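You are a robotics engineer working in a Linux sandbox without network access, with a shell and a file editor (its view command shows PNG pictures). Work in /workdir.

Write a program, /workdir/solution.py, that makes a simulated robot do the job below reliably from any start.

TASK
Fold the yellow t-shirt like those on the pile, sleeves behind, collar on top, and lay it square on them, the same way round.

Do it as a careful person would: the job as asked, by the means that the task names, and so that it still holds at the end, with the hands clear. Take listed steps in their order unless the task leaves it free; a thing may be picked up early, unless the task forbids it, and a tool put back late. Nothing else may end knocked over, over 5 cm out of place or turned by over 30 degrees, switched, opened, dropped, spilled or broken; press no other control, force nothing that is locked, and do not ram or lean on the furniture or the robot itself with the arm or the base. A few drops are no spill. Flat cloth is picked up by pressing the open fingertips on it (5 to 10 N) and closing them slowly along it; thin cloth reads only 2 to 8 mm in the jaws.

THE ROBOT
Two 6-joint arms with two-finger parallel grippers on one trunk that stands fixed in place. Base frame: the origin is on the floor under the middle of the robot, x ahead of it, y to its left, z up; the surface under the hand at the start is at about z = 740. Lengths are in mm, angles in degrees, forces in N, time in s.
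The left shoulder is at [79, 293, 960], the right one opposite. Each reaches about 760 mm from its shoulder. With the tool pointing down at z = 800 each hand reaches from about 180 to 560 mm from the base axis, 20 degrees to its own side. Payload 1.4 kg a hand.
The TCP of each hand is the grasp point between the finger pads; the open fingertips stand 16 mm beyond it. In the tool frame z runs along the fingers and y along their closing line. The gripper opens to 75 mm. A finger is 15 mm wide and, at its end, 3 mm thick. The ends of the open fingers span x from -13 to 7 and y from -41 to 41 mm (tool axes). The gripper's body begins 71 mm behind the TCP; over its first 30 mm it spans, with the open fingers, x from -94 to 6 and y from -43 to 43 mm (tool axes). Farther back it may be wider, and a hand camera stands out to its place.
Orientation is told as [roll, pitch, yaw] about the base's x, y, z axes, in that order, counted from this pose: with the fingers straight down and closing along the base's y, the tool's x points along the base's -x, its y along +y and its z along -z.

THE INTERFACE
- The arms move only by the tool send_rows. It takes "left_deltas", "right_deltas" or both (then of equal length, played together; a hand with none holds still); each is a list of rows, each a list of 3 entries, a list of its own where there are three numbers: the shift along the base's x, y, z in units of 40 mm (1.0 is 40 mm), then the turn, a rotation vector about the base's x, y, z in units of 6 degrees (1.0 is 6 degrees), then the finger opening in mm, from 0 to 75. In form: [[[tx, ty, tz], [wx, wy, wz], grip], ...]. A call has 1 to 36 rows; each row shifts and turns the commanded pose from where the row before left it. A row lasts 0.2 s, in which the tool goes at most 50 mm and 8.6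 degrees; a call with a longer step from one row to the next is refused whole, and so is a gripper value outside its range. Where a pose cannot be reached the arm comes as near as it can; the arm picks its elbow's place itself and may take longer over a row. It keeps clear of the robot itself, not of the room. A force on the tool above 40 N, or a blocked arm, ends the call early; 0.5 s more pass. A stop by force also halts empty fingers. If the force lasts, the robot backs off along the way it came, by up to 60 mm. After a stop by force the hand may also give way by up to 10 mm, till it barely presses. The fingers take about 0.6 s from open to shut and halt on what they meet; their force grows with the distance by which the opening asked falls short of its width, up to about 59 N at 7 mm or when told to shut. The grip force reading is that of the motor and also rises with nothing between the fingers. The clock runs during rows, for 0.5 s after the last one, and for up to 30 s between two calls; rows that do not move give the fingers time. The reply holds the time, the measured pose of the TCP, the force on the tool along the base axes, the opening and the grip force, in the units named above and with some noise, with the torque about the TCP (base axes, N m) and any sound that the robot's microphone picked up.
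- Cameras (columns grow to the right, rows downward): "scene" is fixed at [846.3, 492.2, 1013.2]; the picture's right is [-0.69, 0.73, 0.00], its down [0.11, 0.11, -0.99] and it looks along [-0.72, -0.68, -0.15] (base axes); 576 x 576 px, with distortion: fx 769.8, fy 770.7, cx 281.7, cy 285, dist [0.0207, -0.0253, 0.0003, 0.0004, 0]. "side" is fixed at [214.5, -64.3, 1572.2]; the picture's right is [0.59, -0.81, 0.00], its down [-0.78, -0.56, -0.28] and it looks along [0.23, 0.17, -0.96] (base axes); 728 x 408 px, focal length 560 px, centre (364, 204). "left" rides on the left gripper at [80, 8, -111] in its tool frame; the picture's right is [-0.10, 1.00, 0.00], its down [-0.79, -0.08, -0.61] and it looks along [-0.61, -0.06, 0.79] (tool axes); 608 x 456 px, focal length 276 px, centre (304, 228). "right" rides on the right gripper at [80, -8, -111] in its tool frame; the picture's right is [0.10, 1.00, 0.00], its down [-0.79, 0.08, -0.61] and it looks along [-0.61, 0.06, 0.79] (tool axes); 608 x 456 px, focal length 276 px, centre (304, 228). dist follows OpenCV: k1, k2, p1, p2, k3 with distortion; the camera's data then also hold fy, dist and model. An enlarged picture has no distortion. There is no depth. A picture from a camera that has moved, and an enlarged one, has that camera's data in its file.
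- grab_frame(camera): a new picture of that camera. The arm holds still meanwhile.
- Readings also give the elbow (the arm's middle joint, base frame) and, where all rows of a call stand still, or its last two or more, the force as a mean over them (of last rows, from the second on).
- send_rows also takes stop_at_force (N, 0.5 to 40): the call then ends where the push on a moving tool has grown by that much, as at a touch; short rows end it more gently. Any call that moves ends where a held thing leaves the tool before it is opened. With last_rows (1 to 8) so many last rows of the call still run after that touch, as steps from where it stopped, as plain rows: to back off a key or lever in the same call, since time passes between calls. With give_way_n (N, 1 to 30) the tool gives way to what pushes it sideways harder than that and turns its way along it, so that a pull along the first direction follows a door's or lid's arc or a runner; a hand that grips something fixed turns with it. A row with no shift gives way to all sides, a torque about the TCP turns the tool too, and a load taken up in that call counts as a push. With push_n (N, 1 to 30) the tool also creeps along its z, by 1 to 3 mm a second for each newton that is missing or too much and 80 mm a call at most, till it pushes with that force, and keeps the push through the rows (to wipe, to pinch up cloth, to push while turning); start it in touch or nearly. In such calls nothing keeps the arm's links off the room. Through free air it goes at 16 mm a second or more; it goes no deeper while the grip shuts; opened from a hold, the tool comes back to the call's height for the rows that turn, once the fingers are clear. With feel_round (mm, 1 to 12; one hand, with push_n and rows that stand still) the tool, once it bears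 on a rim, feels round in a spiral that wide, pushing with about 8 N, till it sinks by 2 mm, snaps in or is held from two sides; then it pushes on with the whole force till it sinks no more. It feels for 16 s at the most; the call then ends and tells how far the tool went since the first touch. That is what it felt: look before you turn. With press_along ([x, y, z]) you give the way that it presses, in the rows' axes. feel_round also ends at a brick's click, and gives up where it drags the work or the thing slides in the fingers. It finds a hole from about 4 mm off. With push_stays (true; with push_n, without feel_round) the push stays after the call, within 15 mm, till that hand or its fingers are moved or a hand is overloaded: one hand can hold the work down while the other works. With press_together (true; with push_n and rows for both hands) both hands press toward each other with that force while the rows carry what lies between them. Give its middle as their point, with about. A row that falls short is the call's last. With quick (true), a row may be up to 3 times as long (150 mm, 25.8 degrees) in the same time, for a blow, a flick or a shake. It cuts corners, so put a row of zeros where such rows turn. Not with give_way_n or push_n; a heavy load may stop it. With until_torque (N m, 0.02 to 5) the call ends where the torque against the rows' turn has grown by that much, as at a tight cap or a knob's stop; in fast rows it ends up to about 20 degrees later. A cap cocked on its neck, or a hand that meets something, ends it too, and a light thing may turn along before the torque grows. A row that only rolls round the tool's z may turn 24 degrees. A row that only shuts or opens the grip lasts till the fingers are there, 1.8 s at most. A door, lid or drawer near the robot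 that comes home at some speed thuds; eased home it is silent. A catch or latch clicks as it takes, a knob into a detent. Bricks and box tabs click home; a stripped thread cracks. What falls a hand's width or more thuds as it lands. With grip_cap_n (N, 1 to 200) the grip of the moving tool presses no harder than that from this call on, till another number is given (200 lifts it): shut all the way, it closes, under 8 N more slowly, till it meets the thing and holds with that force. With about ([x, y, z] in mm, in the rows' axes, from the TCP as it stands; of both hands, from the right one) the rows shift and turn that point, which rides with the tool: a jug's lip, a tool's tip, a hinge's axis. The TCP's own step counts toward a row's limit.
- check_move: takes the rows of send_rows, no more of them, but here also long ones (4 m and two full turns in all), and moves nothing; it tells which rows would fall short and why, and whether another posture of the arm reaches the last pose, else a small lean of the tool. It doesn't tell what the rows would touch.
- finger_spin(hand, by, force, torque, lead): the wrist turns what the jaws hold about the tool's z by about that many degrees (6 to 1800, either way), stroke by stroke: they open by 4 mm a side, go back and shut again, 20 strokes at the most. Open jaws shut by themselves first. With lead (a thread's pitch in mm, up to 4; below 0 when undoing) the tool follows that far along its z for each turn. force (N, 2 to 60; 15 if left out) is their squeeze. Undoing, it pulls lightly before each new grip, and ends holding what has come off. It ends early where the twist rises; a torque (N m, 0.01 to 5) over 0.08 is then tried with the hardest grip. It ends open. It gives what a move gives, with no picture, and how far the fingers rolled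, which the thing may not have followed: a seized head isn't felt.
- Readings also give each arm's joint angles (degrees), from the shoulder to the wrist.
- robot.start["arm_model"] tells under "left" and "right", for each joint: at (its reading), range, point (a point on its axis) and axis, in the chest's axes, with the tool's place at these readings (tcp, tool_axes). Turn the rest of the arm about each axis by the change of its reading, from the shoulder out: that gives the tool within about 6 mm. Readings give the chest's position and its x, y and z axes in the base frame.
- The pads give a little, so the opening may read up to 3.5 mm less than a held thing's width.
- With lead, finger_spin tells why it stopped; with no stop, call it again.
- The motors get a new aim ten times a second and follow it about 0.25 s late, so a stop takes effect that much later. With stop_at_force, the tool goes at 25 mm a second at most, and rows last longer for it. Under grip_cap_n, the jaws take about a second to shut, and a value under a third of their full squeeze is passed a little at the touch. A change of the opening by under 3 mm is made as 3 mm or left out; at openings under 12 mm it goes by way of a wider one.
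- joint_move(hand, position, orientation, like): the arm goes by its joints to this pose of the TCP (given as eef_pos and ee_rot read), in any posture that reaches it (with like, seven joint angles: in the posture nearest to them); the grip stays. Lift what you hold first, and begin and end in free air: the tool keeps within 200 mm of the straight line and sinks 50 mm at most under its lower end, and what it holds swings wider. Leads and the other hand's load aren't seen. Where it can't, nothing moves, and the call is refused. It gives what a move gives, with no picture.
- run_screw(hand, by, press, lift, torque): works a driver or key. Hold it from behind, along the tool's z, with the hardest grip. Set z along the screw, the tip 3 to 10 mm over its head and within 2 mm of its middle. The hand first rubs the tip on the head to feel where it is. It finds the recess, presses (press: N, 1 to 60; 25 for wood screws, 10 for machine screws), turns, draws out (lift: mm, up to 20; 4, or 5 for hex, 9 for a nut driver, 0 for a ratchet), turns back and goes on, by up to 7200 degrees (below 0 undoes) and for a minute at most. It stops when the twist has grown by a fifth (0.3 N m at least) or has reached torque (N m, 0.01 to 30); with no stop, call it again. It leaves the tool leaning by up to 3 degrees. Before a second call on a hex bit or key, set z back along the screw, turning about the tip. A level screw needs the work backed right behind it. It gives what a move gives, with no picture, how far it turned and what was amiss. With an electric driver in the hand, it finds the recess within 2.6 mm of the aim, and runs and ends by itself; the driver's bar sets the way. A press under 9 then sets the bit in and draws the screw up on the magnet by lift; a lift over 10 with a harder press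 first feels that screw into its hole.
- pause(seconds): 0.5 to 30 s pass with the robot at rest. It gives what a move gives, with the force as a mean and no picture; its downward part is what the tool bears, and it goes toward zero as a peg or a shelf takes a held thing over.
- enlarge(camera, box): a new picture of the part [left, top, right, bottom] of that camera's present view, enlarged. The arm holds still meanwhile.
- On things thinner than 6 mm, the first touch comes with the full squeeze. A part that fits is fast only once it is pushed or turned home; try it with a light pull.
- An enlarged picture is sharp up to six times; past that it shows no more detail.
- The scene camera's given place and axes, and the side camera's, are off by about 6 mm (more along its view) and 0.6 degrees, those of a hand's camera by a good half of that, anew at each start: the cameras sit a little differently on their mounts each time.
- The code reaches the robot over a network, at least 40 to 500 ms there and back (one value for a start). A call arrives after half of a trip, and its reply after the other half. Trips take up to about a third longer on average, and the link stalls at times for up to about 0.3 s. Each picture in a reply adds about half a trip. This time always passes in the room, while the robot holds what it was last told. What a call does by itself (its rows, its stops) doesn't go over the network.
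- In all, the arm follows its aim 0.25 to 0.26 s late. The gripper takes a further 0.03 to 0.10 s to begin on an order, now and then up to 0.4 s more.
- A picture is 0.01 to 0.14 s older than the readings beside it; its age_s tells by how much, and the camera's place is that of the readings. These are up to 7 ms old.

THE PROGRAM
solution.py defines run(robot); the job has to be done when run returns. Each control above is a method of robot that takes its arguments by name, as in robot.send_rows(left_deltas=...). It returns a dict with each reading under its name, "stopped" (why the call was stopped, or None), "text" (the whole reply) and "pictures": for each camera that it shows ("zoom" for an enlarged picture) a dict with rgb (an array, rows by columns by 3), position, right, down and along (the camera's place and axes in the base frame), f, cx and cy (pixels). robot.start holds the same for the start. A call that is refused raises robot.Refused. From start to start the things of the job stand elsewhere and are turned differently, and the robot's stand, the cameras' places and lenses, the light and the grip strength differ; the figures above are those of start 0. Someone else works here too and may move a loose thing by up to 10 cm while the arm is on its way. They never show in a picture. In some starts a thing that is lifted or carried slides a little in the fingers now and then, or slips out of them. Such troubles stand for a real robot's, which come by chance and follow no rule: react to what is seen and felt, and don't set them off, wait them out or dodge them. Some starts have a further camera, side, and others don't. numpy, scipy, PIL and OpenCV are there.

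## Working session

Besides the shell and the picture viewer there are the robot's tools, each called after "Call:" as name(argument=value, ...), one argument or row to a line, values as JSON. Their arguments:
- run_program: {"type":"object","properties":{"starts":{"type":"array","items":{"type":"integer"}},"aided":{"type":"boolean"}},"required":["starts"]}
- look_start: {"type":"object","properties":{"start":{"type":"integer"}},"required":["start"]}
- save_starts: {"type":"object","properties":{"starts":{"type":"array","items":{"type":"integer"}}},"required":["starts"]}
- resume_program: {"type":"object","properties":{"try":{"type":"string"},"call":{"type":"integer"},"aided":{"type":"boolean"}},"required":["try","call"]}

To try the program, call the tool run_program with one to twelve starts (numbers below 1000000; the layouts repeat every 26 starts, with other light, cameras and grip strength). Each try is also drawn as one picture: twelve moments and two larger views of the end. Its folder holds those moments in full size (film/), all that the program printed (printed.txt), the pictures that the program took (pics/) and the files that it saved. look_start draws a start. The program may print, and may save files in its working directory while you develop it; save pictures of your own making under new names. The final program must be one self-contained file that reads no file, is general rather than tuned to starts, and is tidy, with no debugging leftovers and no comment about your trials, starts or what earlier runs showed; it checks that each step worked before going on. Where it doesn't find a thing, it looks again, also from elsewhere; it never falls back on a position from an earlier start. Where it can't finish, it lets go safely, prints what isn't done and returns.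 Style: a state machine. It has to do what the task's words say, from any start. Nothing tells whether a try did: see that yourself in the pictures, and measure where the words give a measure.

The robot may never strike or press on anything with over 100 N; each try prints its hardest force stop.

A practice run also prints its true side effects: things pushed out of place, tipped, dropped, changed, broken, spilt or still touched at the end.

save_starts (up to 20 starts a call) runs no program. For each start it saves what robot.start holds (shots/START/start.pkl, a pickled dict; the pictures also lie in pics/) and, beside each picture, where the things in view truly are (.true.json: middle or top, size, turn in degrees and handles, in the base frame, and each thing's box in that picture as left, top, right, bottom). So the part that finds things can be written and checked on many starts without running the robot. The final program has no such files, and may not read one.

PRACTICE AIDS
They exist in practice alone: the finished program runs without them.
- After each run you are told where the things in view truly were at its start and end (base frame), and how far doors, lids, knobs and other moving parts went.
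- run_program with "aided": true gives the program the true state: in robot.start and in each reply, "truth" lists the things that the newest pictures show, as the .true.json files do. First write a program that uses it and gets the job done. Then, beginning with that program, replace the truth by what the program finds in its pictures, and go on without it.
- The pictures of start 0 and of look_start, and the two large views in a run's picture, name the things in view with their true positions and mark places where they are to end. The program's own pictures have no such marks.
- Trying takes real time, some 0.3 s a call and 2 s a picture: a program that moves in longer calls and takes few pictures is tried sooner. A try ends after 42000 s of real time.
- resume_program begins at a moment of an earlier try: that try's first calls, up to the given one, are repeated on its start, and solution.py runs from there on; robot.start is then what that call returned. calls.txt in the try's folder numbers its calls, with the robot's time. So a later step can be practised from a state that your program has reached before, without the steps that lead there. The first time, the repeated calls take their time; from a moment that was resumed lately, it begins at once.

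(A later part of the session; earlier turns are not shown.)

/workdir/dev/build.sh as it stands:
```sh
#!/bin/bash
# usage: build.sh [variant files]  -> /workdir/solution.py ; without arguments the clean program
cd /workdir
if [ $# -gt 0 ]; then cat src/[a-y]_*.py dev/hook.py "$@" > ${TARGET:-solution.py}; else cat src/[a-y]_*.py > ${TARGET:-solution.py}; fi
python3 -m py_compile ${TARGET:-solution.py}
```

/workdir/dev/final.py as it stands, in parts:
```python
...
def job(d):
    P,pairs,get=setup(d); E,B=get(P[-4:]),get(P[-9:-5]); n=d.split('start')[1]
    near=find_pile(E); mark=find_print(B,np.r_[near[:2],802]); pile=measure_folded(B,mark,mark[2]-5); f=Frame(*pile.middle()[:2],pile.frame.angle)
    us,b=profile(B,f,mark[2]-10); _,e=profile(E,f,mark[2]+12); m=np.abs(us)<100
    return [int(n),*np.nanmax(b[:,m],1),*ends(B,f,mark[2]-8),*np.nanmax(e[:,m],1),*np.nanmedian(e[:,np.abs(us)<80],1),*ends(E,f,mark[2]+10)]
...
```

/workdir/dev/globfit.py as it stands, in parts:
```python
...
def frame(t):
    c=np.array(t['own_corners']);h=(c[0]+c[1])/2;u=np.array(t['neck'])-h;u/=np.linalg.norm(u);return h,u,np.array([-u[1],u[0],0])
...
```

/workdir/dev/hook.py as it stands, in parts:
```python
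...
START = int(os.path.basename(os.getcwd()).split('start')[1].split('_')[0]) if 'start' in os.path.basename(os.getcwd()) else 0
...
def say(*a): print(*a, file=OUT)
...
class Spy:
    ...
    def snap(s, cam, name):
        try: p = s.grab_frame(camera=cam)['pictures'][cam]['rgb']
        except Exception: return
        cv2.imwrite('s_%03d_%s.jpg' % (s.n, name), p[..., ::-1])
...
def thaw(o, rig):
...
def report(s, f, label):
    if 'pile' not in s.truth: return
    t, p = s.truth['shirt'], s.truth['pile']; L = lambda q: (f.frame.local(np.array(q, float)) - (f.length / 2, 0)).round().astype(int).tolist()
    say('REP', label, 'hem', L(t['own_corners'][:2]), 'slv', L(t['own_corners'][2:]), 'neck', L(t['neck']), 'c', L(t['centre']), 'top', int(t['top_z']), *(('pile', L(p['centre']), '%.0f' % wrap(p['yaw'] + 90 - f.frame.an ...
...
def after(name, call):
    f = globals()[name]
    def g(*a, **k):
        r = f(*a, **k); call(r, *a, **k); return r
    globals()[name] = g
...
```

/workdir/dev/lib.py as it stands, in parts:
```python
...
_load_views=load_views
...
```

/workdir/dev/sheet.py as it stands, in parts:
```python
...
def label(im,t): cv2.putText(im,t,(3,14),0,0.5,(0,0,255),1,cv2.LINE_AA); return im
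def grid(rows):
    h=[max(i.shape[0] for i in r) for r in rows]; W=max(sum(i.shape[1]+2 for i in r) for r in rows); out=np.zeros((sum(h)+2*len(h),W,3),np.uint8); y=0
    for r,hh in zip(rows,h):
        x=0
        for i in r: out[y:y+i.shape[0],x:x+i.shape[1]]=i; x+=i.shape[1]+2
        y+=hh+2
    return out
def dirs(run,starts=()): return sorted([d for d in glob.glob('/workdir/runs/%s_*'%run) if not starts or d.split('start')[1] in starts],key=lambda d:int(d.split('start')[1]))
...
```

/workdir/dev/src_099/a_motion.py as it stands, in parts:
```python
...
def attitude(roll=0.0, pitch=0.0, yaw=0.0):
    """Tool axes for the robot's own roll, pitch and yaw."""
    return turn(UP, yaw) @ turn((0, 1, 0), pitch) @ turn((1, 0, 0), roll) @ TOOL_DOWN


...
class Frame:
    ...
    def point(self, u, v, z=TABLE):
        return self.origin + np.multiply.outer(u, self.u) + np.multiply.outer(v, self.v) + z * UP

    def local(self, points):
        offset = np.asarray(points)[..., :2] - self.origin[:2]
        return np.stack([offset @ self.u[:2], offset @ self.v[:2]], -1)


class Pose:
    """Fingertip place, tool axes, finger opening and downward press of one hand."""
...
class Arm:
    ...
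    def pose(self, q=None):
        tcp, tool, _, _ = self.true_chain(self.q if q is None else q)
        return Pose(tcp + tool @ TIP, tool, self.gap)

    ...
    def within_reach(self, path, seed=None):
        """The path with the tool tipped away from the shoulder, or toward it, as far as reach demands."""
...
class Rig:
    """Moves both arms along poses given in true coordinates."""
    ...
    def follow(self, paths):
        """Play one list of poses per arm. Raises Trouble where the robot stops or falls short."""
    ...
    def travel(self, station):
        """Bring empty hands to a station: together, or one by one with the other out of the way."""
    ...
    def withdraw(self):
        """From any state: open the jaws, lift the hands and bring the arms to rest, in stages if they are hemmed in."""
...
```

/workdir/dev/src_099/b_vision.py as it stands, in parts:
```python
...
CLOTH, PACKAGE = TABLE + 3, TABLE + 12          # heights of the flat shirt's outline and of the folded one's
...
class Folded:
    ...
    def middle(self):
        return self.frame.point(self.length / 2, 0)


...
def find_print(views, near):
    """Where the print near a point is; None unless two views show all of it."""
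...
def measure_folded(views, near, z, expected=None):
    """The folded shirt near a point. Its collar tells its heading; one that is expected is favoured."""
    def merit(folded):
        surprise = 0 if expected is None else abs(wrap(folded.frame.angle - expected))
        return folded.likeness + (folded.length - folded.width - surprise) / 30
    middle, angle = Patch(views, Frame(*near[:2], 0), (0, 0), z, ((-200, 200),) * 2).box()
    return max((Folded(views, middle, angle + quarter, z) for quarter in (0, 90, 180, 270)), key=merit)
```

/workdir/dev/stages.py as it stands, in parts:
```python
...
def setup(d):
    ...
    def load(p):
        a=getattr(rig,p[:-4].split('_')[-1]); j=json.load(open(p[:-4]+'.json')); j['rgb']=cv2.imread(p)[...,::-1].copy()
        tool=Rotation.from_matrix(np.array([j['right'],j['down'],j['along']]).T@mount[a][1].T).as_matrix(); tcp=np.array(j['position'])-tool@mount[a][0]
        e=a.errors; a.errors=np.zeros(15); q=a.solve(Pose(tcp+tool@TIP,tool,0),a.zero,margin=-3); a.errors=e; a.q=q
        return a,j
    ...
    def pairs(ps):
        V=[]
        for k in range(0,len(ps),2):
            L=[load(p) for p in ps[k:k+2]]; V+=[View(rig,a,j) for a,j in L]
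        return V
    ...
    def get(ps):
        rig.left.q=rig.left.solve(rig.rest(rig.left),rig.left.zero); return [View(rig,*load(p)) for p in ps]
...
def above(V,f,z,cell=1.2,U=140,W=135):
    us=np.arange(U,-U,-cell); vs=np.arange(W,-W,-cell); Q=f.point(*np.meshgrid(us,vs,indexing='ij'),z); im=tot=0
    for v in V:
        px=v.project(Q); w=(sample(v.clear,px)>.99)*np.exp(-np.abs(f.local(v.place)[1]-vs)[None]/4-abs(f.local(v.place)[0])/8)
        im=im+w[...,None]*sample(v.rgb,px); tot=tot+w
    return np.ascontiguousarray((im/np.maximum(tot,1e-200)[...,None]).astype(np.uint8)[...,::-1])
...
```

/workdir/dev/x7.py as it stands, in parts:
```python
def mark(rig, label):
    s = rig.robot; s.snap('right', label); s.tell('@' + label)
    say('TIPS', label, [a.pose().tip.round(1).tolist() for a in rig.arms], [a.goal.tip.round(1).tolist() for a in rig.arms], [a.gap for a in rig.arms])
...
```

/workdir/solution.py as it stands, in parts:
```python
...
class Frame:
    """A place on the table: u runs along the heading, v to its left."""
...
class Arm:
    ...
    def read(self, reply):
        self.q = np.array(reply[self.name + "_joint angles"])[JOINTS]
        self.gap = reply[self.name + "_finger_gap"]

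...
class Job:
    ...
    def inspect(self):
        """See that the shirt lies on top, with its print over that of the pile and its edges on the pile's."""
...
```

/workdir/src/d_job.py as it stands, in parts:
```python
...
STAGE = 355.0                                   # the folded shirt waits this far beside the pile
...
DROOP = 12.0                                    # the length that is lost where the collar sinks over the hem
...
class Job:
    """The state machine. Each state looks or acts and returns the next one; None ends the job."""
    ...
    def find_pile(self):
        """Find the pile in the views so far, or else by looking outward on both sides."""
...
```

```bash
cd /workdir; cat dev/stages.py | head -50; echo ------; ls -t dev/*.py | head -14; echo; cat dev/retry.py; echo -----; cat dev/x9.py; ls runs | grep -E '^09[2-6]'; sed -n 222,243p runs/099_start3102/calls.txt
```

```text
"""stages.py RUN:START ...: every look at the strip and the package of clean runs"""
import sys,json; sys.path.insert(0,'/workdir/dev')
from sheet import *
from multiprocessing import Pool
def setup(d):
    n=d.split('start')[1]; st=pickle.load(open('/workdir/shots/%s/start.pkl'%n,'rb')); rig=Rig(FakeRobot(st)); mount={}
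    for a in rig.arms:
        v=View(rig,a,st['pictures'][a.name]); mount[a]=v.mount_place,v.mount_axes
    def load(p):
        a=getattr(rig,p[:-4].split('_')[-1]); j=json.load(open(p[:-4]+'.json')); j['rgb']=cv2.imread(p)[...,::-1].copy()
        tool=Rotation.from_matrix(np.array([j['right'],j['down'],j['along']]).T@mount[a][1].T).as_matrix(); tcp=np.array(j['position'])-tool@mount[a][0]
        e=a.errors; a.errors=np.zeros(15); q=a.solve(Pose(tcp+tool@TIP,tool,0),a.zero,margin=-3); a.errors=e; a.q=q
        return a,j
    P=[p for p in sorted(glob.glob(d+'/pics/*.png')) if '/000_' not in p]
    def pairs(ps):
        V=[]
        for k in range(0,len(ps),2):
            L=[load(p) for p in ps[k:k+2]]; V+=[View(rig,a,j) for a,j in L]
        return V
    V=pairs(P[:10]); balance(V); fit_shirt(V,match_pattern(Plan(V))[0],PATTERN,True)
    def get(ps):
        rig.left.q=rig.left.solve(rig.rest(rig.left),rig.left.zero); return [View(rig,*load(p)) for p in ps]
    return P,pairs,get
def above(V,f,z,cell=1.2,U=140,W=135):
    us=np.arange(U,-U,-cell); vs=np.arange(W,-W,-cell); Q=f.point(*np.meshgrid(us,vs,indexing='ij'),z); im=tot=0
    for v in V:
        px=v.project(Q); w=(sample(v.clear,px)>.99)*np.exp(-np.abs(f.local(v.place)[1]-vs)[None]/4-abs(f.local(v.place)[0])/8)
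        im=im+w[...,None]*sample(v.rgb,px); tot=tot+w
    return np.ascontiguousarray((im/np.maximum(tot,1e-200)[...,None]).astype(np.uint8)[...,::-1])
def one(spec):
    d=dirs(spec[:3],[spec[4:]])[0]; P,pairs,get=setup(d); last=max(k for k,p in enumerate(P) if 'left' in p)
    z=lambda p:json.load(open(p[:-4]+'.json'))['position'][2]
    high=[k for k in range(last) if 'left' in P[k] and z(P[k])>1000][-1]
    ims=[label(top(pairs(P[high-2:high+2]),Frame(205,5,0),((0,520),(-140,140)),748,2.23),spec[4:])]
    R=[p for p in P[last+2:] if z(p)>1010]
    for k in range(0,len(R),4):
        V=get(R[k:k+4]); aims=[(v.place,v.rays([304,120])/np.linalg.norm(v.rays([304,120]))) for v in V]
        c=np.mean([p+r*(775-p[2])/r[2] for p,r in aims],0); m=find_print(V,c); m=c if m is None else m
        if 790<m[2]<815 and k+4<len(R): continue
        pk=measure_folded(V,m,PACKAGE if m[2]<790 else 805)
        ims.append(label(above(V,Frame(*pk.middle()[:2],pk.frame.angle),764 if m[2]<790 else 825),'%.0fx%.0f'%(pk.length,pk.width)))
    return ims
if __name__=='__main__':
    cv2.imwrite('/workdir/dev/v.jpg',grid(Pool(4).map(one,sys.argv[1:])),[cv2.IMWRITE_JPEG_QUALITY,88])
------
dev/solution_099.py
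dev/side2.py
dev/side1.py
dev/zoom_end.py
dev/stages2.py
dev/solution_097.py
dev/w4.py
dev/w3.py
dev/w2.py
dev/arcs2.py
dev/w1.py
dev/len22.py
dev/one75.py
dev/len21.py

import sys; sys.path.insert(0,'/workdir/dev')
from stages import *
from arc import centre
rows=[]
for spec in sys.argv[1:]:
    d=dirs(spec[:3],[spec[4:]])[0]; P,pairs,get=setup(d); last=max(k for k,p in enumerate(P) if 'left' in p)
    z=lambda p:json.load(open(p[:-4]+'.json'))['position'][2]
    Q=P[last+2:]; k=0; row=[]
    while k<len(Q):
        if z(Q[k])>1010:
            V=get(Q[k:k+4]); m=centre(V); k+=4
            if m[2]<790: pk=measure_folded(V,m,PACKAGE); K=V; print(Q[k-4][-13:-10],'package',pk.middle()[:2],'%.0f %.0fx%.0f'%(pk.frame.angle,pk.length,pk.width))
        else:
            v=get([Q[k]])[0]; o=v.arm.pose(v.q); k+=1
            if o.axes[2,2]>-.9:
                e=lambda p:np.median(p.sides(.49*pk.length-15,.49*pk.length+15)[:,1])
                try: de=e(Patch([v],pk.frame,(110,0),CLOTH))-e(pk.patch)
                except Trouble: de=np.nan
                print(Q[k-1][-13:-10],'   scoop look',o.tip,o.axes[:,2]*10,'missing %.2f'%pk.patch.missing(v),'edge',de)
                row+=[label(above(K,Frame(*pk.middle()[:2],pk.frame.angle),760,1.5,135,112),spec[4:]),cv2.resize(v.rgb[:330],(300,163))]
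    rows.append(row)
cv2.imwrite('/workdir/dev/v.jpg',grid(rows),[cv2.IMWRITE_JPEG_QUALITY,88])
-----

def run(robot):
    spy = Spy(robot); spy.start = {**pickle.load(open('/workdir/shots/%d/start.pkl' % START, 'rb')), **robot.start}
    job = Job(spy); rig = job.rig
    for name, (err, tones) in pickle.load(open('/workdir/dev/cal3038.pkl', 'rb')).items(): a = getattr(rig, name); a.errors, a.tones = err, tones
    jm = robot.joint_move; count = [0]
    def joint_move(**k):
        try: r = jm(**k); say('joint_move ok', k['hand']); return r
        except robot.Refused as e: say('REFUSED', k['hand'], str(e)[:300]); raise
    spy.joint_move = joint_move
    rig.withdraw(); job.arm = rig.right
    job.measure_pile(np.array([481., -471, 792]))
    job.frame = Frame(STRIP_HEM, 0, 0); job.find_shirt = job.check_strip
    job.run()
092_start3063
092_start3075
092_start3080
092_start3084
093_start3075
094_start3080
095_start3063
096_start3080
222 246.1 s check_move
223 248.8 s send_rows
224 249.8 s pause
225 249.9 s grab_frame
226 250.1 s check_move
227 251.1 s send_rows
228 252.2 s pause
229 252.3 s grab_frame
230 252.5 s check_move
231 258.3 s send_rows
232 259.4 s pause
233 259.5 s grab_frame
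234 259.6 s check_move
235 260.7 s send_rows
236 261.7 s pause
237 261.8 s grab_frame
238 262.2 s check_move
239 266.8 s send_rows
240 267.9 s pause
241 268.0 s grab_frame
242 269.1 s send_rows
243 270.1 s send_rows
```

```bash
cd /workdir; head -20 dev/sheet.py; cat dev/lib.py | head -30; for s in 3094 3136 3091 3100; do echo $s; grep grab_frame runs/099_start$s/calls.txt | tail -32 | awk '{printf "%s ",$1}'; echo; done; grep grab_frame runs/097_start3110/calls.txt | tail -14 | awk '{printf "%s ",$1}'; ls runs/099_start3094/pics/*.png | tail -32 | xargs -n1 basename | tr '\n' ' '; nproc
```

```text
"""contact sheet: sheet.py RUN kind[,kind] [starts...] ; one column per start, one row per picked look"""
import sys,re,ast; sys.path.insert(0,'/workdir/dev')
from lib import *
exec(open('/workdir/dev/relief.py').read())
def truths(d):
    out={}
    for l in open(d+'/out.txt'):
        if l.startswith('TRUTH') and not l.startswith('TRUTH trace'): out[l.split()[1]]=ast.literal_eval(l[l.index('{'):])
    return out
def top(V,f,span,z,cell=1.25,power=12,one=None):
    us=np.arange(span[0][1],span[0][0],-cell); vs=np.arange(span[1][1],span[1][0],-cell)
    P=f.point(*np.meshgrid(us,vs,indexing='ij'),z); im=0; tot=0
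    for v in (V if one is None else [V[one]]):
        px,o=v.project(P),P-v.place
        w=(sample(v.clear,px)>.99)*(o@v.axes[:,2]>30)*(o[...,2]**2/(o**2).sum(-1))**power
        im=im+w[...,None]*sample(v.rgb,px); tot=tot+w
    return np.ascontiguousarray((im/np.maximum(tot,1e-30)[...,None]).astype(np.uint8)[...,::-1])
def label(im,t): cv2.putText(im,t,(3,14),0,0.5,(0,0,255),1,cv2.LINE_AA); return im
def grid(rows):
    h=[max(i.shape[0] for i in r) for r in rows]; W=max(sum(i.shape[1]+2 for i in r) for r in rows); out=np.zeros((sum(h)+2*len(h),W,3),np.uint8); y=0
import glob,pickle,sys,os
src=''.join(open(f).read() for f in sorted(glob.glob('/workdir/src/[a-y]_*.py')))
exec(compile(src,'src','exec'))
class FakeRobot:
    def __init__(s,st): s.start=st
def truth_frame(t):
    c=np.array(t['own_corners']);h=(c[0]+c[1])/2
    return Frame(h[0],h[1],bearing(np.array(t['neck'])-h))
np.set_printoptions(linewidth=200,formatter={'float':lambda v:'%6.1f'%v})
def load_views(path, start=None):
    n=int(path.split('_start')[1].split('/')[0]); st=pickle.load(open('/workdir/shots/%d/start.pkl'%(n%26),'rb'))
    rig=Rig(FakeRobot(st)); V=[]
    for name,q,err,rgb,f,c,mp,ma,clear in pickle.load(open(path,'rb')):
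        v=View.__new__(View); v.arm=getattr(rig,name); v.arm.errors=err; v.q=q; v.rgb=rgb; v.focal=f; v.centre=c; v.mount_place=mp; v.mount_axes=ma
        v.clear=clear.astype(np.float32); v.yellow=yellowness(rgb); v.locate(); V.append(v)
    return rig,V
_load_views=load_views
def load_views(path, start=None):
    rig,V=_load_views(path)
    if 'balance' in globals():
        r0,V0=_load_views(sorted(glob.glob(os.path.dirname(path)+'/v_01_*.pkl'))[0]); balance(V0)
        rig.left.tones,rig.right.tones=r0.left.tones,r0.right.tones
    return rig,V
3094
201 211 215 219 223 228 239 243 247 251 255 259 263 267 271 291 295 299 303 307 311 315 319 323 327 331 335 339 355 359 363 367 
3136
150 154 155 159 160 173 174 183 184 196 200 204 208 213 224 228 232 236 241 253 257 261 265 269 273 277 281 285 302 306 310 314 
3091
138 152 153 157 158 162 163 174 175 186 190 194 198 203 213 217 221 225 230 242 246 250 254 258 262 266 270 274 290 294 298 302 
3100
139 153 154 158 159 163 164 175 176 186 190 194 198 203 215 219 223 227 232 243 247 251 255 259 263 267 271 275 293 297 301 305 
227 237 241 245 249 253 257 261 265 269 286 290 294 298 234_right.png 245_right.png 249_right.png 254_right.png 258_right.png 263_right.png 275_right.png 279_right.png 284_right.png 288_right.png 292_right.png 296_right.png 301_right.png 305_right.png 309_right.png 331_right.png 335_right.png 339_right.png 343_right.png 348_right.png 352_right.png 356_right.png 360_right.png 364_right.png 369_right.png 373_right.png 377_right.png 381_right.png 399_right.png 403_right.png 407_right.png 411_right.png 2
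```

View /workdir/runs/099_start3102/film.png

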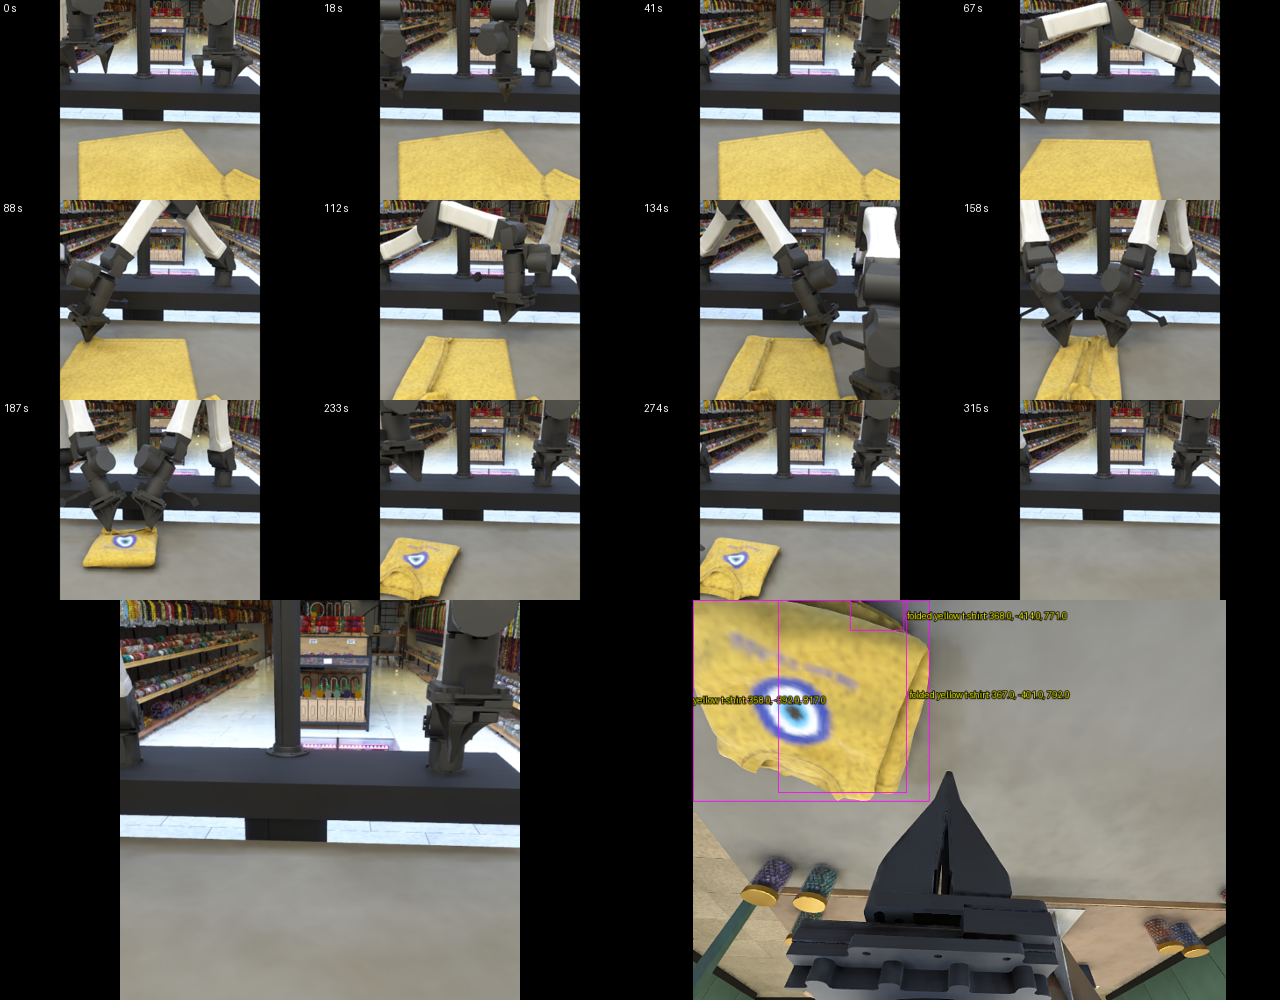

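```bash
cd /workdir; cat > dev/mkstate.py <<'EOF'
"""mkstate.py RUN_START[:k]: state before the draw-on of a clean run (k = index of the scoop look, from the end)"""
import sys; sys.path.insert(0,'/workdir/dev')
from final import *
def freeze(o):
    if isinstance(o,(Frame,Folded,Patch)): return ('obj',type(o).__name__,{k:freeze(v) for k,v in o.__dict__.items()})
    return o
def one(spec):
    spec,_,k=spec.partition(':'); k=int(k or 5)
    d=dirs(spec[:3],[spec[4:]])[0]; P,pairs,get=setup(d); E,B,K=get(P[-4:]),get(P[-k-4:-k]),get(P[-k-8:-k-4])
    near=find_pile(E); mark=find_print(B,np.r_[near[:2],802]); pile=measure_folded(B,mark,mark[2]-5)
    pk=measure_folded(K,np.r_[pile.frame.point(pile.length/2,STAGE)[:2],764],PACKAGE,pile.frame.angle)
    m=find_print(K,np.r_[pk.middle()[:2],PACKAGE+12])
    if m is not None: pk.length=max(pk.length,pk.frame.local(m)[0]+pile.length-pile.frame.local(mark)[0]-DROOP/2)
    V=pairs(P[:2]); cal={v.arm.name:(v.arm.errors,v.arm.tones) for v in V}
    pickle.dump(dict(cal=cal,pile=freeze(pile),top=mark,package=freeze(pk)),open('/workdir/dev/state_%s.pkl'%spec[4:],'wb'))
    print(spec,pile.middle(),pile.frame.angle,pile.length,pile.width,mark,pk.middle(),pk.frame.angle,pk.length,pk.width)
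Pool(2).map(one,sys.argv[1:])
EOF
python3 dev/mkstate.py 099_3102 099_3136 099_3094:19 097_3110 099_3091
cat > dev/y1.py <<'EOF'

# ---- resume before the draw-on of a clean run
def watch(rig, name):
    s = rig.robot; say('WATCH', name, 'gap %.1f' % rig.right.gap, 'tip', JOB.pile.frame.local(rig.right.pose().tip), '%.1f' % rig.right.pose().tip[2])
    if FILM:
        s.snap('left', name + 'L'); s.snap('right', name + 'R'); report(s, JOB.pile, name)
FILM = True
def run(robot):
    global JOB
    spy = Spy(robot); spy.start = {**pickle.load(open('/workdir/shots/%d/start.pkl' % START, 'rb')), **robot.start}
    JOB = job = Job(spy); rig = job.rig; data = pickle.load(open('/workdir/dev/state_%d.pkl' % START, 'rb'))
    for name, (err, tones) in data['cal'].items(): a = getattr(rig, name); a.errors, a.tones = err, tones
    job.arm, job.top, job.pile, job.package = rig.right, data['top'], thaw(data['pile'], rig), thaw(data['package'], rig)
    job.middle, job.angle, job.widest = job.package.middle(), job.package.frame.angle, job.package.width
    rig.withdraw()
    if FILM: rig.travel({rig.left: Pose(job.pile.frame.point(120, 420, 900), attitude(0, -35, job.pile.frame.angle - 90), 0)})
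    job.find_shirt = job.lay_on
    try: job.run()
    except Halt: pass
def STOP(job, name): return name in ('finish', 'draw_back')
EOF
cat > dev/y2.py <<'EOF'

_carry = Rig.carry
after('skim', lambda r, rig, *a: watch(rig, 'skim'))
after('scoop', lambda r, rig, *a: watch(rig, 'shut'))
def carry(rig, paths):
    if rig.robot.state == 'lay_on' and rig.right.goal.grip == 0 and paths[rig.right][0].grip == 0:
        path = rig.right.within_reach(paths[rig.right]); n = len(path)
        cuts = [0, n] if n < 16 else [0, int(.3 * n), int(.55 * n), int(.72 * n), int(.86 * n), n]
        for a, b in zip(cuts, cuts[1:]): rig.follow({rig.right: path[a:b]}); watch(rig, 'c%d' % b)
    else: _carry(rig, paths)
Rig.carry = carry
EOF
dev/build.sh dev/y1.py dev/y2.py
```

```text
099_3136 [ 429.8 -397.4  740.0] -30.616269979616106 215.75277575757582 180.0 [ 422.6 -387.1  798.1] [ 555.5  -69.8  740.0] -32.118006721285894 230.87066958244208 180.0
097_3110 [ 431.6 -393.8  740.0] -30.38254316050984 215.32610909090909 178.0 [ 424.7 -384.0  799.1] [ 554.4  -70.2  740.0] -24.221194710619784 220.70191646191645 178.0
099_3102 [ 359.6 -405.8  740.0] -13.925178552763782 215.269484029484 182.0 [ 349.7 -398.6  800.9] [ 434.1  -66.6  740.0] -6.000869010994279 213.7559705159705 172.0
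099_3091 [ 505.8 -497.5  740.0] -29.184185193975907 218.4727757575758 182.0 [ 498.2 -488.5  797.5] [ 628.2 -160.5  740.0] -33.20147110219881 232.71507901079747 178.0
multiprocessing.pool.RemoteTraceback: 
"""
Traceback (most recent call last):
  File "/workdir/dev/mkstate.py", line 11, in one
    pk=measure_folded(K,np.r_[pile.frame.point(pile.length/2,STAGE)[:2],764],PACKAGE,pile.frame.angle)
  File "src", line 781, in measure_folded
  File "src", line 781, in <genexpr>
  File "src", line 710, in __init__
lib.Trouble: the shirt does not look folded
"""

The above exception was the direct cause of the following exception:

Traceback (most recent call last):
  File "/workdir/dev/mkstate.py", line 17, in <module>
    Pool(2).map(one,sys.argv[1:])
    ~~~~~~~~~~~^^^^^^^^^^^^^^^^^^
lib.Trouble: the shirt does not look folded
```

Call:
resume_program(
  try="099_start3102",
  call=237,
  aided=true,
)

```text
start 3102: the program ran to its end; ended at 326 s after 62 calls; force stops 0; side effects: none; picture: runs/101_start3102/film.png
truly, at the start (base frame, mm): yellow t-shirt middle [476.0, 73.0, 742.0], its own corners (two of the hem, then the upper outer ends) [[313.0, -161.0, 742.0], [202.0, 153.0, 742.0], [500.0, 349.0, 743.0], [668.0, -126.0, 743.0]], the middle of its top edge [667.0, 141.0, 742.0], 100% lying open; folded yellow t-shirt middle [367.0, -401.0, 792.0], turned -103.0 degrees; folded yellow t-shirt middle [368.0, -414.0, 771.0], turned -102.0 degrees; folded yellow t-shirt middle [374.0, -408.0, 750.0], turned -105.0 degrees
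truly, at the end (base frame, mm): yellow t-shirt middle [348.0, -397.0, 817.0], its own corners (two of the hem, then the upper outer ends) [[441.0, -388.0, 811.0], [424.0, -450.0, 809.0], [368.0, -374.0, 811.0], [356.0, -461.0, 830.0]], the middle of its top edge [447.0, -439.0, 804.0], 27% lying open; folded yellow t-shirt middle [367.0, -401.0, 792.0], turned -103.0 degrees; folded yellow t-shirt middle [368.0, -414.0, 771.0], turned -102.0 degrees; folded yellow t-shirt middle [374.0, -408.0, 750.0], turned -105.0 degrees
```

```bash
cd /workdir; grep -v TRUTH runs/101_start3102/out.txt | cut -c1-170 | sed -n '/STATE lay_on/,$p' | grep -v pause; cat > dev/film.py <<'EOF'
import sys,glob,cv2,numpy as np
sys.path.insert(0,'/workdir/dev')
from sheet import grid,label
d=glob.glob('/workdir/runs/%s_*'%sys.argv[1])[0]
L=sorted(glob.glob(d+'/s_*L.jpg')); R=sorted(glob.glob(d+'/s_*R.jpg'))
a=[label(cv2.resize(cv2.imread(p)[:260,130:480],(350,260)),p.split('_')[-1]) for p in L]; b=[cv2.resize(cv2.imread(p),(350,262)) for p in R]
cv2.imwrite('/workdir/dev/v.jpg',grid([a[:4],b[:4],a[4:],b[4:]]),[cv2.IMWRITE_JPEG_QUALITY,85])
EOF
rm -f dev/v.jpg; python3 dev/film.py 101
```

```text
STATE lay_on call 6 t 272
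  #8 send_ t=275.0 r [419.9 -175.5 837.6] [54.4 -1.7 -5.8] g0.0 F[-0.1 1.0 1.3]  
MISSING 0.00
  #11 send_ t=277.3 r [417.8 -173.0 791.8] [56.1 -1.0 -5.8] g49.6 F[0.7 -0.1 -0.2]  
  #12 send_ t=278.3 r [426.4 -173.3 793.7] [56.2 -3.0 -5.9] g49.6 F[-2.3 1.9 0.3]  
  #13 send_ t=279.3 r [422.5 -172.6 795.0] [56.3 -1.7 -5.8] g49.6 F[-1.7 0.2 -0.3]  
  #14 send_ t=281.7 r [426.1 -173.1 769.4] [56.3 -3.1 -5.7] g49.6 F[-1.7 0.3 2.0]  
  #15 send_ t=282.6 r [423.5 -172.6 766.7] [56.2 -2.6 -5.4] g49.6 F[-3.0 1.3 2.0]  
  #16 send_ t=283.4 r [423.7 -172.4 766.5] [56.2 -2.4 -5.6] g49.4 F[-2.4 -0.2 3.4]  
  #17 send_ t=284.2 r [424.6 -172.9 766.9] [56.3 -1.9 -5.9] g49.6 F[-3.7 2.0 2.1]  
  #18 send_ t=285.4 r [426.2 -167.2 767.4] [57.0 -1.3 -7.2] g49.4 F[1.8 -8.7 4.9]  
  #19 send_ t=286.7 r [423.8 -149.8 768.2] [57.2 -1.5 -5.6] g49.6 F[3.2 -1.8 -1.3]  
  #20 send_ t=288.1 r [425.5 -132.7 768.9] [57.2 -1.4 -5.8] g49.6 F[2.6 -1.2 -1.7]  
WATCH skim gap 49.6 tip [101.0 291.7] 758.2
REP skim hem [[71, 355], [76, 319]] slv [[-5, 370], [14, 296]] neck [94, 348] c [-14, 341] top 777 pile [6, 6] 1
  #23 send_ t=290.6 r [425.6 -118.4 759.6] [57.6 -1.3 -6.0] g7.9 F[-2.7 -0.6 4.0]  
SCOOP 7.9 [427.8 -106.6 745.8]
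WATCH shut gap 7.9 tip [97.3 305.2] 748.5
REP shut hem [[70, 359], [73, 325]] slv [[-6, 375], [13, 303]] neck [93, 351] c [-16, 348] top 774 pile [6, 6] 1
  #26 send_ t=292.7 r [423.3 -125.1 811.6] [47.8 -2.2 -5.7] g7.7 F[-1.1 -0.5 -2.7]  
WATCH c6 gap 7.7 tip [97.0 296.8] 797.2
REP c6 hem [[64, 340], [70, 305]] slv [[-7, 359], [10, 294]] neck [88, 329] c [-17, 335] top 824 pile [6, 6] 1
  #29 send_ t=295.4 r [388.6 -257.6 840.6] [34.3 -1.5 -13.7] g7.6 F[2.2 -0.4 -1.1]  
WATCH c9 gap 7.6 tip [96.8 160.3] 824.8
REP c9 hem [[67, 181], [69, 155]] slv [[-1, 205], [8, 159]] neck [89, 170] c [-13, 190] top 856 pile [6, 6] 1
  #32 send_ t=297.9 r [369.3 -352.5 901.7] [18.7 -2.2 -13.6] g7.4 F[0.0 1.1 -2.1]  
WATCH c17 gap 7.4 tip [101.9 61.8] 882.8
REP c17 hem [[70, 104], [74, 58]] slv [[3, 102], [12, 62]] neck [84, 61] c [-9, 88] top 917 pile [6, 6] 1
  #35 send_ t=299.8 r [356.8 -395.5 939.9] [11.1 -1.6 -13.4] g7.4 F[0.1 0.6 -1.5]  
WATCH c22 gap 7.4 tip [100.8 15.9] 919.4
REP c22 hem [[69, 51], [70, 7]] slv [[0, 55], [9, 18]] neck [80, 11] c [-12, 44] top 955 pile [6, 6] 1
  #38 send_ t=301.5 r [345.7 -432.5 897.1] [10.7 -1.1 -13.8] g7.4 F[0.9 0.1 0.8]  
WATCH c26 gap 7.4 tip [98.3 -21.7] 876.4
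REP c26 hem [[74, 44], [73, -18]] slv [[0, 42], [12, -20]] neck [89, -4] c [-11, 23] top 912 pile [6, 6] 1
  #41 send_ t=303.5 r [335.8 -468.3 840.8] [15.9 -0.4 -13.7] g7.4 F[-2.9 3.2 0.7]  
WATCH c31 gap 7.4 tip [97.6 -56.1] 821.4
REP c31 hem [[74, 36], [73, -27]] slv [[1, 33], [12, -54]] neck [89, -13] c [-12, 6] top 857 pile [6, 6] 1
NOTE lag [-3.2 1.4] -1.5
  #44 send_ t=307.1 r [317.2 -551.0 894.9] [15.8 -1.3 -13.3] g30.5 F[0.1 0.7 -2.0]  
STATE inspect call 44 t 307
  #46 send_ t=311.5 l [332.9 245.0 965.1] [-3.0 1.4 1.5] g0.0 F[2.6 -0.9 0.6] r [293.9 -417.7 1029.0] [-6.8 -0.4 60.6] g0.0 F[1.9 -1.5 1.8]  
  #48 send_ t=312.6 r [298.0 -419.0 1025.2] [-6.5 0.1 61.3] g0.0 F[-2.2 0.5 -1.4]  
  #52 send_ t=314.9 r [362.9 -442.9 1026.5] [-7.1 0.0 61.0] g0.0 F[-2.2 1.5 -2.0]  
  #56 send_ t=322.1 r [384.5 -382.7 1024.5] [6.3 -2.7 -98.6] g0.0 F[1.8 0.8 1.6]  
  #60 send_ t=324.5 r [319.2 -360.3 1031.8] [7.8 -3.1 -99.3] g0.0 F[0.7 0.9 1.4]  
OVERHANG [-1.0 -5.1 0.0 12.0]
MARK [-3.3 -11.2 35.3]
REP final hem [[75, 37], [73, -27]] slv [[1, 33], [10, -54]] neck [93, -11] c [-13, 6] top 842 pile [6, 6] 1
STATE finish call 62 t 326
```

View /workdir/dev/v.jpg

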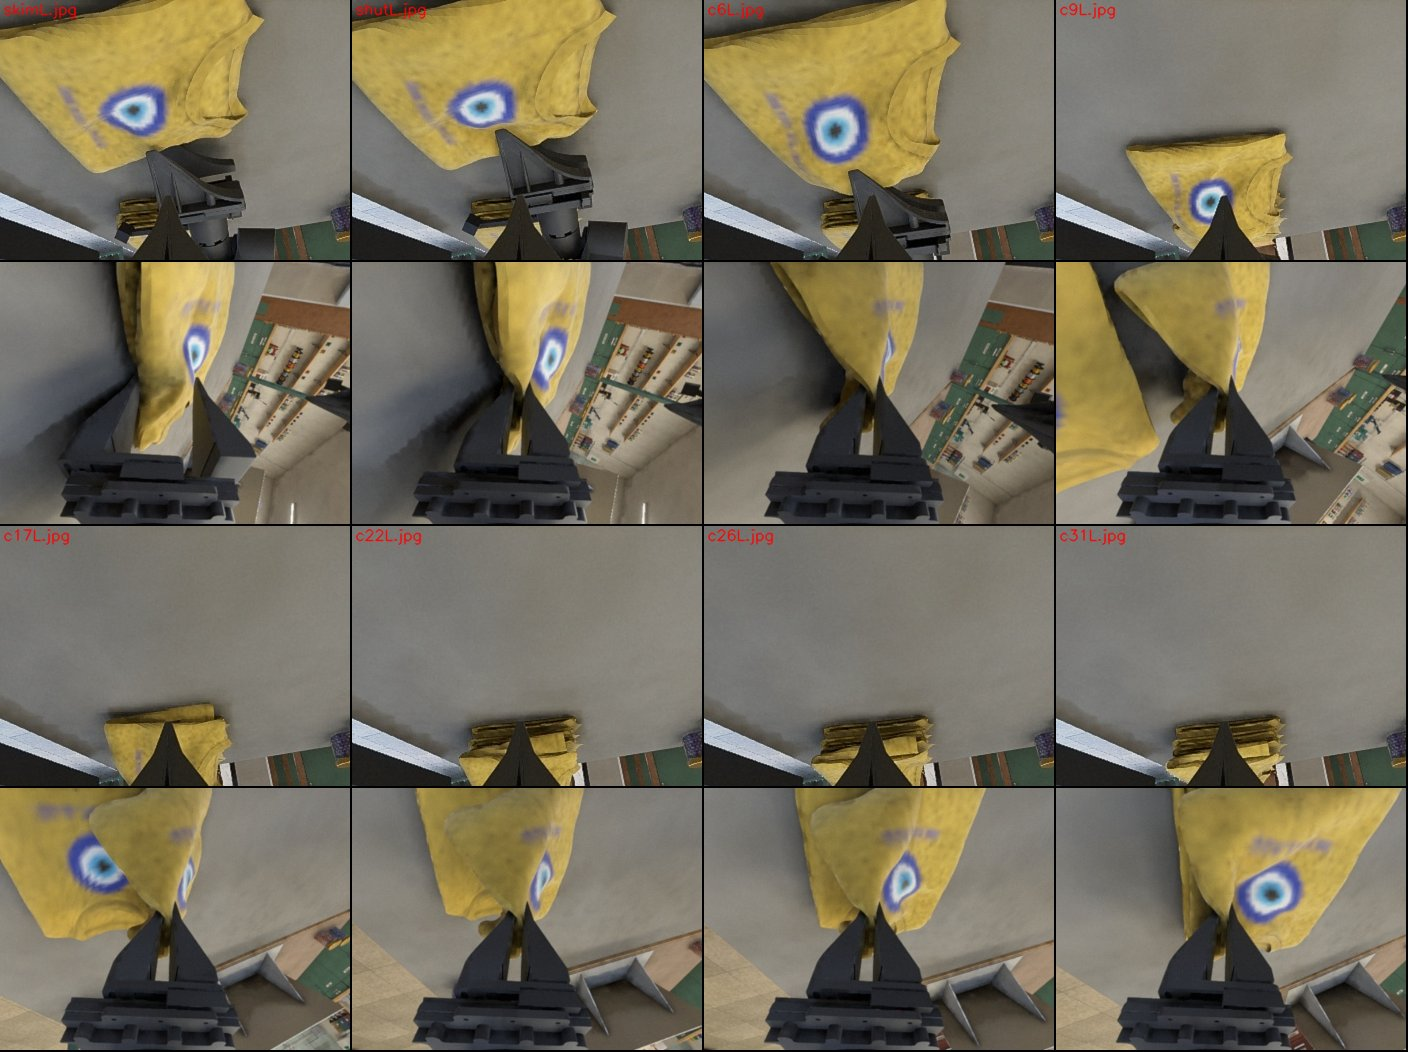

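```bash
cd /workdir; grep -h "ONTO_PILE *=" dev/[t-x]*.py dev/src_*/c_skills.py runs/*/solution.py | sort | uniq -c | sort -rn | cut -c1-220 | head -20; grep -n "variant" -A8 dev/v[5-9].py dev/v10.py | cut -c1-200 | head -60
```

```text
    149 ONTO_PILE = ((201, 25, 35), (131, 55, 25), (94, 88, 18), (56, 120, 12), (27, 88, 12), (3, 53, 14), (-14, 22, 18))
     63 ONTO_PILE = ((201, 25, 35), (131, 55, 25), (93, 88, 18), (54, 120, 12), (25, 88, 12), (1, 53, 14), (-16, 22, 18))
      3 ONTO_PILE = ((201, 25, 35), (131, 55, 25), (94, 88, 18), (56, 120, 12), (28, 88, 12), (5, 53, 14), (-12, 22, 18))
      2 ONTO_PILE = ((198, 25, 35), (128, 55, 25), (91, 88, 18), (53, 120, 12), (25, 88, 12), (2, 53, 14), (-15, 22, 18))
      1 ONTO_PILE = tuple((a, k, c, d) for (a, b, c, d), k in zip(ONTO_PILE, (8, 20, 30, 32, 24, 10, 0)))
      1 ONTO_PILE = ((207, 25, 35), (137, 55, 25), (100, 88, 18), (62, 120, 12), (34, 88, 12), (11, 53, 14), (-6, 22, 18))
      1     ONTO_PILE = whole[:1 + START % 3]
dev/v5.py:1:def variant(k):
dev/v5.py-2-    DRAG['kind'] = k % 3
dev/v5.py-3-    if k % 3 == 2: DRAG['path'] = DRAG['path'] + ((-6, 13, 34),)
dev/v5.py-4-    say(DRAG)
dev/v5.py-5-def release(rig, arm, pile, top):
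dev/v5.py-6-    s, away, k = rig.robot, arm.side * pile.frame.v, DRAG['kind']
dev/v5.py-7-    s.snap('right', 'held'); report(s, pile, 'held')
dev/v5.py-8-    if k == 1:
dev/v5.py-9-        end = arm.goal
--
dev/v6.py:9:def variant(k):
dev/v6.py-10-    global scoop
dev/v6.py-11-    if k % 2: scoop = scoop2
--
dev/v7.py:1:def variant(k):
dev/v7.py-2-    """odd k: the jaws are opened once on the way to the pile, to practise the recovery"""
dev/v7.py-3-    global ONTO_PILE, smooth_out
dev/v7.py-4-    if k % 2 == 0: return
dev/v7.py-5-    whole, real = ONTO_PILE, smooth_out
dev/v7.py-6-    ONTO_PILE = whole[:1 + START % 3]
dev/v7.py-7-    def dropped(rig, arm, outward):
dev/v7.py-8-        global ONTO_PILE, smooth_out
dev/v7.py-9-        ONTO_PILE, smooth_out = whole, real
--
dev/v8.py:3:def variant(k):
dev/v8.py-4-    if k % 2: V8.update(wipe=20)
dev/v8.py-5-def release(pose, toward):
dev/v8.py-6-    line = closing_line(pose, toward)
dev/v8.py-7-    path = [pose.but(k / 2 * line * (1, 1, 0) + (abs(k / 2 * line[2]) + V8['rise'] * min(k / 18, 1)) * UP, grip=k, press=0) for k in (12, 18, 24)]
dev/v8.py-8-    level = line * (1, 1, 0) / np.linalg.norm(line[:2])
dev/v8.py-9-    path += [path[-1].but(t * V8['wipe'] * level) for t in (0.25, 0.5, 0.75, 1.0)]
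dev/v8.py-10-    return path + [path[-1].but(k * (0.6 * UP - 0.5 * pose.axes[:, 2])) for k in (10, 28, 50)]
dev/v8.py-11-def fold_collar(rig, strip, length, offset):
```

```bash
cd /workdir; grep -h "DRAG *= *dict\|DRAG.update\|DRAG\['path'\] *=" dev/[t-x]*.py dev/src_*/*.py runs/*/solution.py | sort | uniq -c | sort -rn | cut -c1-260 | head -20
cat > dev/y3.py <<'EOF'

# ---- variants from a queue
FILM = False; SPEED = [16]
_lines = open('/workdir/dev/queue.txt').read().strip().split('\n'); open('/workdir/dev/queue.txt', 'w').write('\n'.join(_lines[1:]) + '\n')
_route = Rig.route
def route(rig, *st, speed=30.0, spin=6.0): return _route(rig, *st, speed=SPEED[0] if speed == 16 else speed, spin=spin)
Rig.route = route
after('scoop', lambda r, rig, *a: (rig.robot.snap('right', 'shut'), report(rig.robot, JOB.pile, 'shut'), watch(rig, 'shut')))
if os.path.exists('/workdir/dev/extra.py'): exec(open('/workdir/dev/extra.py').read())
say('VARIANT', _lines[0]); exec(_lines[0])
EOF
cat > dev/queue.txt <<'EOF'
pass
SPEED[0]=36
ONTO_PILE=((201,25,40),(131,38,40),(93,50,35),(54,62,30),(25,55,24),(1,38,20),(-12,22,18))
UNDER=(12,)*4
EOF
cat > dev/res.py <<'EOF'
"""res.py RUN...: results of resumed draw-ons"""
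import sys,re; sys.path.insert(0,'/workdir/dev')
from stages import *
def thaw(o):
    if isinstance(o,tuple) and len(o) and isinstance(o[0],str) and o[0]=='obj':
        c=globals()[o[1]]; x=c.__new__(c); x.__dict__.update({k:thaw(v) for k,v in o[2].items()}); return x
    return o
import lib
ims=[]
for r in sys.argv[1:]:
  for d in sorted(glob.glob('/workdir/runs/%s_*'%r)):
    T=open(d+'/out.txt').read().split('\n'); g=lambda k:[l[len(k):] for l in T if l.startswith(k)]
    n=d.split('start')[1]; print(r,n,g('VARIANT')[0][:110]); print('   gap',[l.split()[0] for l in g('SCOOP')],'over',*g('OVERHANG'),'mark',*g('MARK'),*g('TROUBLE')); print('  ',*g('REP final'))
    data=pickle.load(open('/workdir/dev/state_%s.pkl'%n,'rb')); pile=thaw(data['pile']); f=Frame(*pile.middle()[:2],pile.frame.angle)
    for p in sorted(glob.glob(d+'/v_*inspect.pkl')):
        _,V=lib._load_views(p); im=above(V,f,data['top'][2]+15,0.9,130,122); cv2.rectangle(im,(32,22),(239,267),(0,0,255),1); ims.append(label(im,r))
cv2.imwrite('/workdir/dev/v.jpg',grid([ims[k:k+5] for k in range(0,len(ims),5)]),[cv2.IMWRITE_JPEG_QUALITY,88])
EOF
rm -f dev/extra.py; dev/build.sh dev/y1.py dev/y3.py
```

```text
      1 DRAG = dict(lean=58, opening=50, before=22, under=23, hover=1.0, press=0, at=0.47, away=0.4, further=6,
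      1 DRAG = dict(lean=45, under=20, press=1.5, low=22, beyond=0, at=0.47, early=0.45, away=0.4, hang=0,
      1 DRAG = dict(lean=45, under=20, high=95, drop=15, low=16, beyond=18, at=0.47, early=0.45)
      1 DRAG = dict(lean=45, under=20, at=0.47, away=0.4,
      1     if k % 3 == 2: DRAG['path'] = DRAG['path'] + ((-6, 13, 34),)
      1     DRAG.update(path=[((0, 95), (80, 80)), ((0, 120), (55, 100)), ((5, 145), (40, 115), (90, 65)), ((0, 165), (25, 130), (80, 75))][k % 4], press=(1.5, 0.7, 3)[k % 3], hang=(0, 20)[k in (6, 7, 11)])
      1     DRAG.update([dict(), dict(press=1.0, hover=0), dict(stay=0.5, further=6)][k % 3])
```

Call:
resume_program(
  try="099_start3102",
  call=237,
  aided=true,
)

```text
start 3102: the program ran to its end; ended at 315 s after 39 calls; force stops 0; side effects: none; picture: runs/102_start3102/film.png
truly, at the start (base frame, mm): yellow t-shirt middle [476.0, 73.0, 742.0], its own corners (two of the hem, then the upper outer ends) [[313.0, -161.0, 742.0], [202.0, 153.0, 742.0], [500.0, 349.0, 743.0], [668.0, -126.0, 743.0]], the middle of its top edge [667.0, 141.0, 742.0], 100% lying open; folded yellow t-shirt middle [367.0, -401.0, 792.0], turned -103.0 degrees; folded yellow t-shirt middle [368.0, -414.0, 771.0], turned -102.0 degrees; folded yellow t-shirt middle [374.0, -408.0, 750.0], turned -105.0 degrees
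truly, at the end (base frame, mm): yellow t-shirt middle [351.0, -400.0, 817.0], its own corners (two of the hem, then the upper outer ends) [[447.0, -395.0, 812.0], [428.0, -450.0, 816.0], [371.0, -373.0, 811.0], [362.0, -458.0, 828.0]], the middle of its top edge [450.0, -437.0, 807.0], 26% lying open; folded yellow t-shirt middle [367.0, -401.0, 792.0], turned -103.0 degrees; folded yellow t-shirt middle [368.0, -414.0, 771.0], turned -102.0 degrees; folded yellow t-shirt middle [374.0, -408.0, 750.0], turned -105.0 degrees
```

Call:
resume_program(
  try="099_start3102",
  call=237,
  aided=true,
)

```text
start 3102: the program ran to its end; ended at 312 s after 39 calls; force stops 0; side effects: none; picture: runs/103_start3102/film.png
truly, at the start (base frame, mm): yellow t-shirt middle [476.0, 73.0, 742.0], its own corners (two of the hem, then the upper outer ends) [[313.0, -161.0, 742.0], [202.0, 153.0, 742.0], [500.0, 349.0, 743.0], [668.0, -126.0, 743.0]], the middle of its top edge [667.0, 141.0, 742.0], 100% lying open; folded yellow t-shirt middle [367.0, -401.0, 792.0], turned -103.0 degrees; folded yellow t-shirt middle [368.0, -414.0, 771.0], turned -102.0 degrees; folded yellow t-shirt middle [374.0, -408.0, 750.0], turned -105.0 degrees
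truly, at the end (base frame, mm): yellow t-shirt middle [356.0, -400.0, 817.0], its own corners (two of the hem, then the upper outer ends) [[443.0, -398.0, 811.0], [431.0, -460.0, 814.0], [374.0, -376.0, 811.0], [360.0, -465.0, 830.0]], the middle of its top edge [450.0, -450.0, 804.0], 26% lying open; folded yellow t-shirt middle [367.0, -401.0, 792.0], turned -103.0 degrees; folded yellow t-shirt middle [368.0, -414.0, 771.0], turned -102.0 degrees; folded yellow t-shirt middle [374.0, -408.0, 750.0], turned -105.0 degrees
```

Call:
resume_program(
  try="099_start3102",
  call=237,
  aided=true,
)

```text
start 3102: the program ran to its end; ended at 314 s after 39 calls; force stops 0; side effects: none; picture: runs/104_start3102/film.png
truly, at the start (base frame, mm): yellow t-shirt middle [476.0, 73.0, 742.0], its own corners (two of the hem, then the upper outer ends) [[313.0, -161.0, 742.0], [202.0, 153.0, 742.0], [500.0, 349.0, 743.0], [668.0, -126.0, 743.0]], the middle of its top edge [667.0, 141.0, 742.0], 100% lying open; folded yellow t-shirt middle [367.0, -401.0, 792.0], turned -103.0 degrees; folded yellow t-shirt middle [368.0, -414.0, 771.0], turned -102.0 degrees; folded yellow t-shirt middle [374.0, -408.0, 750.0], turned -105.0 degrees
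truly, at the end (base frame, mm): yellow t-shirt middle [357.0, -395.0, 817.0], its own corners (two of the hem, then the upper outer ends) [[445.0, -405.0, 813.0], [431.0, -449.0, 819.0], [377.0, -376.0, 811.0], [361.0, -456.0, 832.0]], the middle of its top edge [450.0, -441.0, 806.0], 25% lying open; folded yellow t-shirt middle [364.0, -416.0, 792.0], turned -102.0 degrees; folded yellow t-shirt middle [368.0, -414.0, 771.0], turned -102.0 degrees; folded yellow t-shirt middle [374.0, -408.0, 750.0], turned -105.0 degrees
```

Call:
resume_program(
  try="099_start3102",
  call=237,
  aided=true,
)

```text
start 3102: the program ran to its end; ended at 297 s after 27 calls; force stops 0; side effects: none; picture: runs/105_start3102/film.png
truly, at the start (base frame, mm): yellow t-shirt middle [476.0, 73.0, 742.0], its own corners (two of the hem, then the upper outer ends) [[313.0, -161.0, 742.0], [202.0, 153.0, 742.0], [500.0, 349.0, 743.0], [668.0, -126.0, 743.0]], the middle of its top edge [667.0, 141.0, 742.0], 100% lying open; folded yellow t-shirt middle [367.0, -401.0, 792.0], turned -103.0 degrees; folded yellow t-shirt middle [368.0, -414.0, 771.0], turned -102.0 degrees; folded yellow t-shirt middle [374.0, -408.0, 750.0], turned -105.0 degrees
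truly, at the end (base frame, mm): yellow t-shirt middle [428.0, -72.0, 754.0], its own corners (two of the hem, then the upper outer ends) [[517.0, -73.0, 749.0], [516.0, -107.0, 755.0], [442.0, -48.0, 749.0], [444.0, -120.0, 761.0]], the middle of its top edge [533.0, -96.0, 747.0], 25% lying open; folded yellow t-shirt middle [367.0, -401.0, 792.0], turned -103.0 degrees; folded yellow t-shirt middle [368.0, -414.0, 771.0], turned -102.0 degrees; folded yellow t-shirt middle [374.0, -408.0, 750.0], turned -105.0 degrees
Trouble in lay_on: the jaws do not hold all layers of the shirt
```

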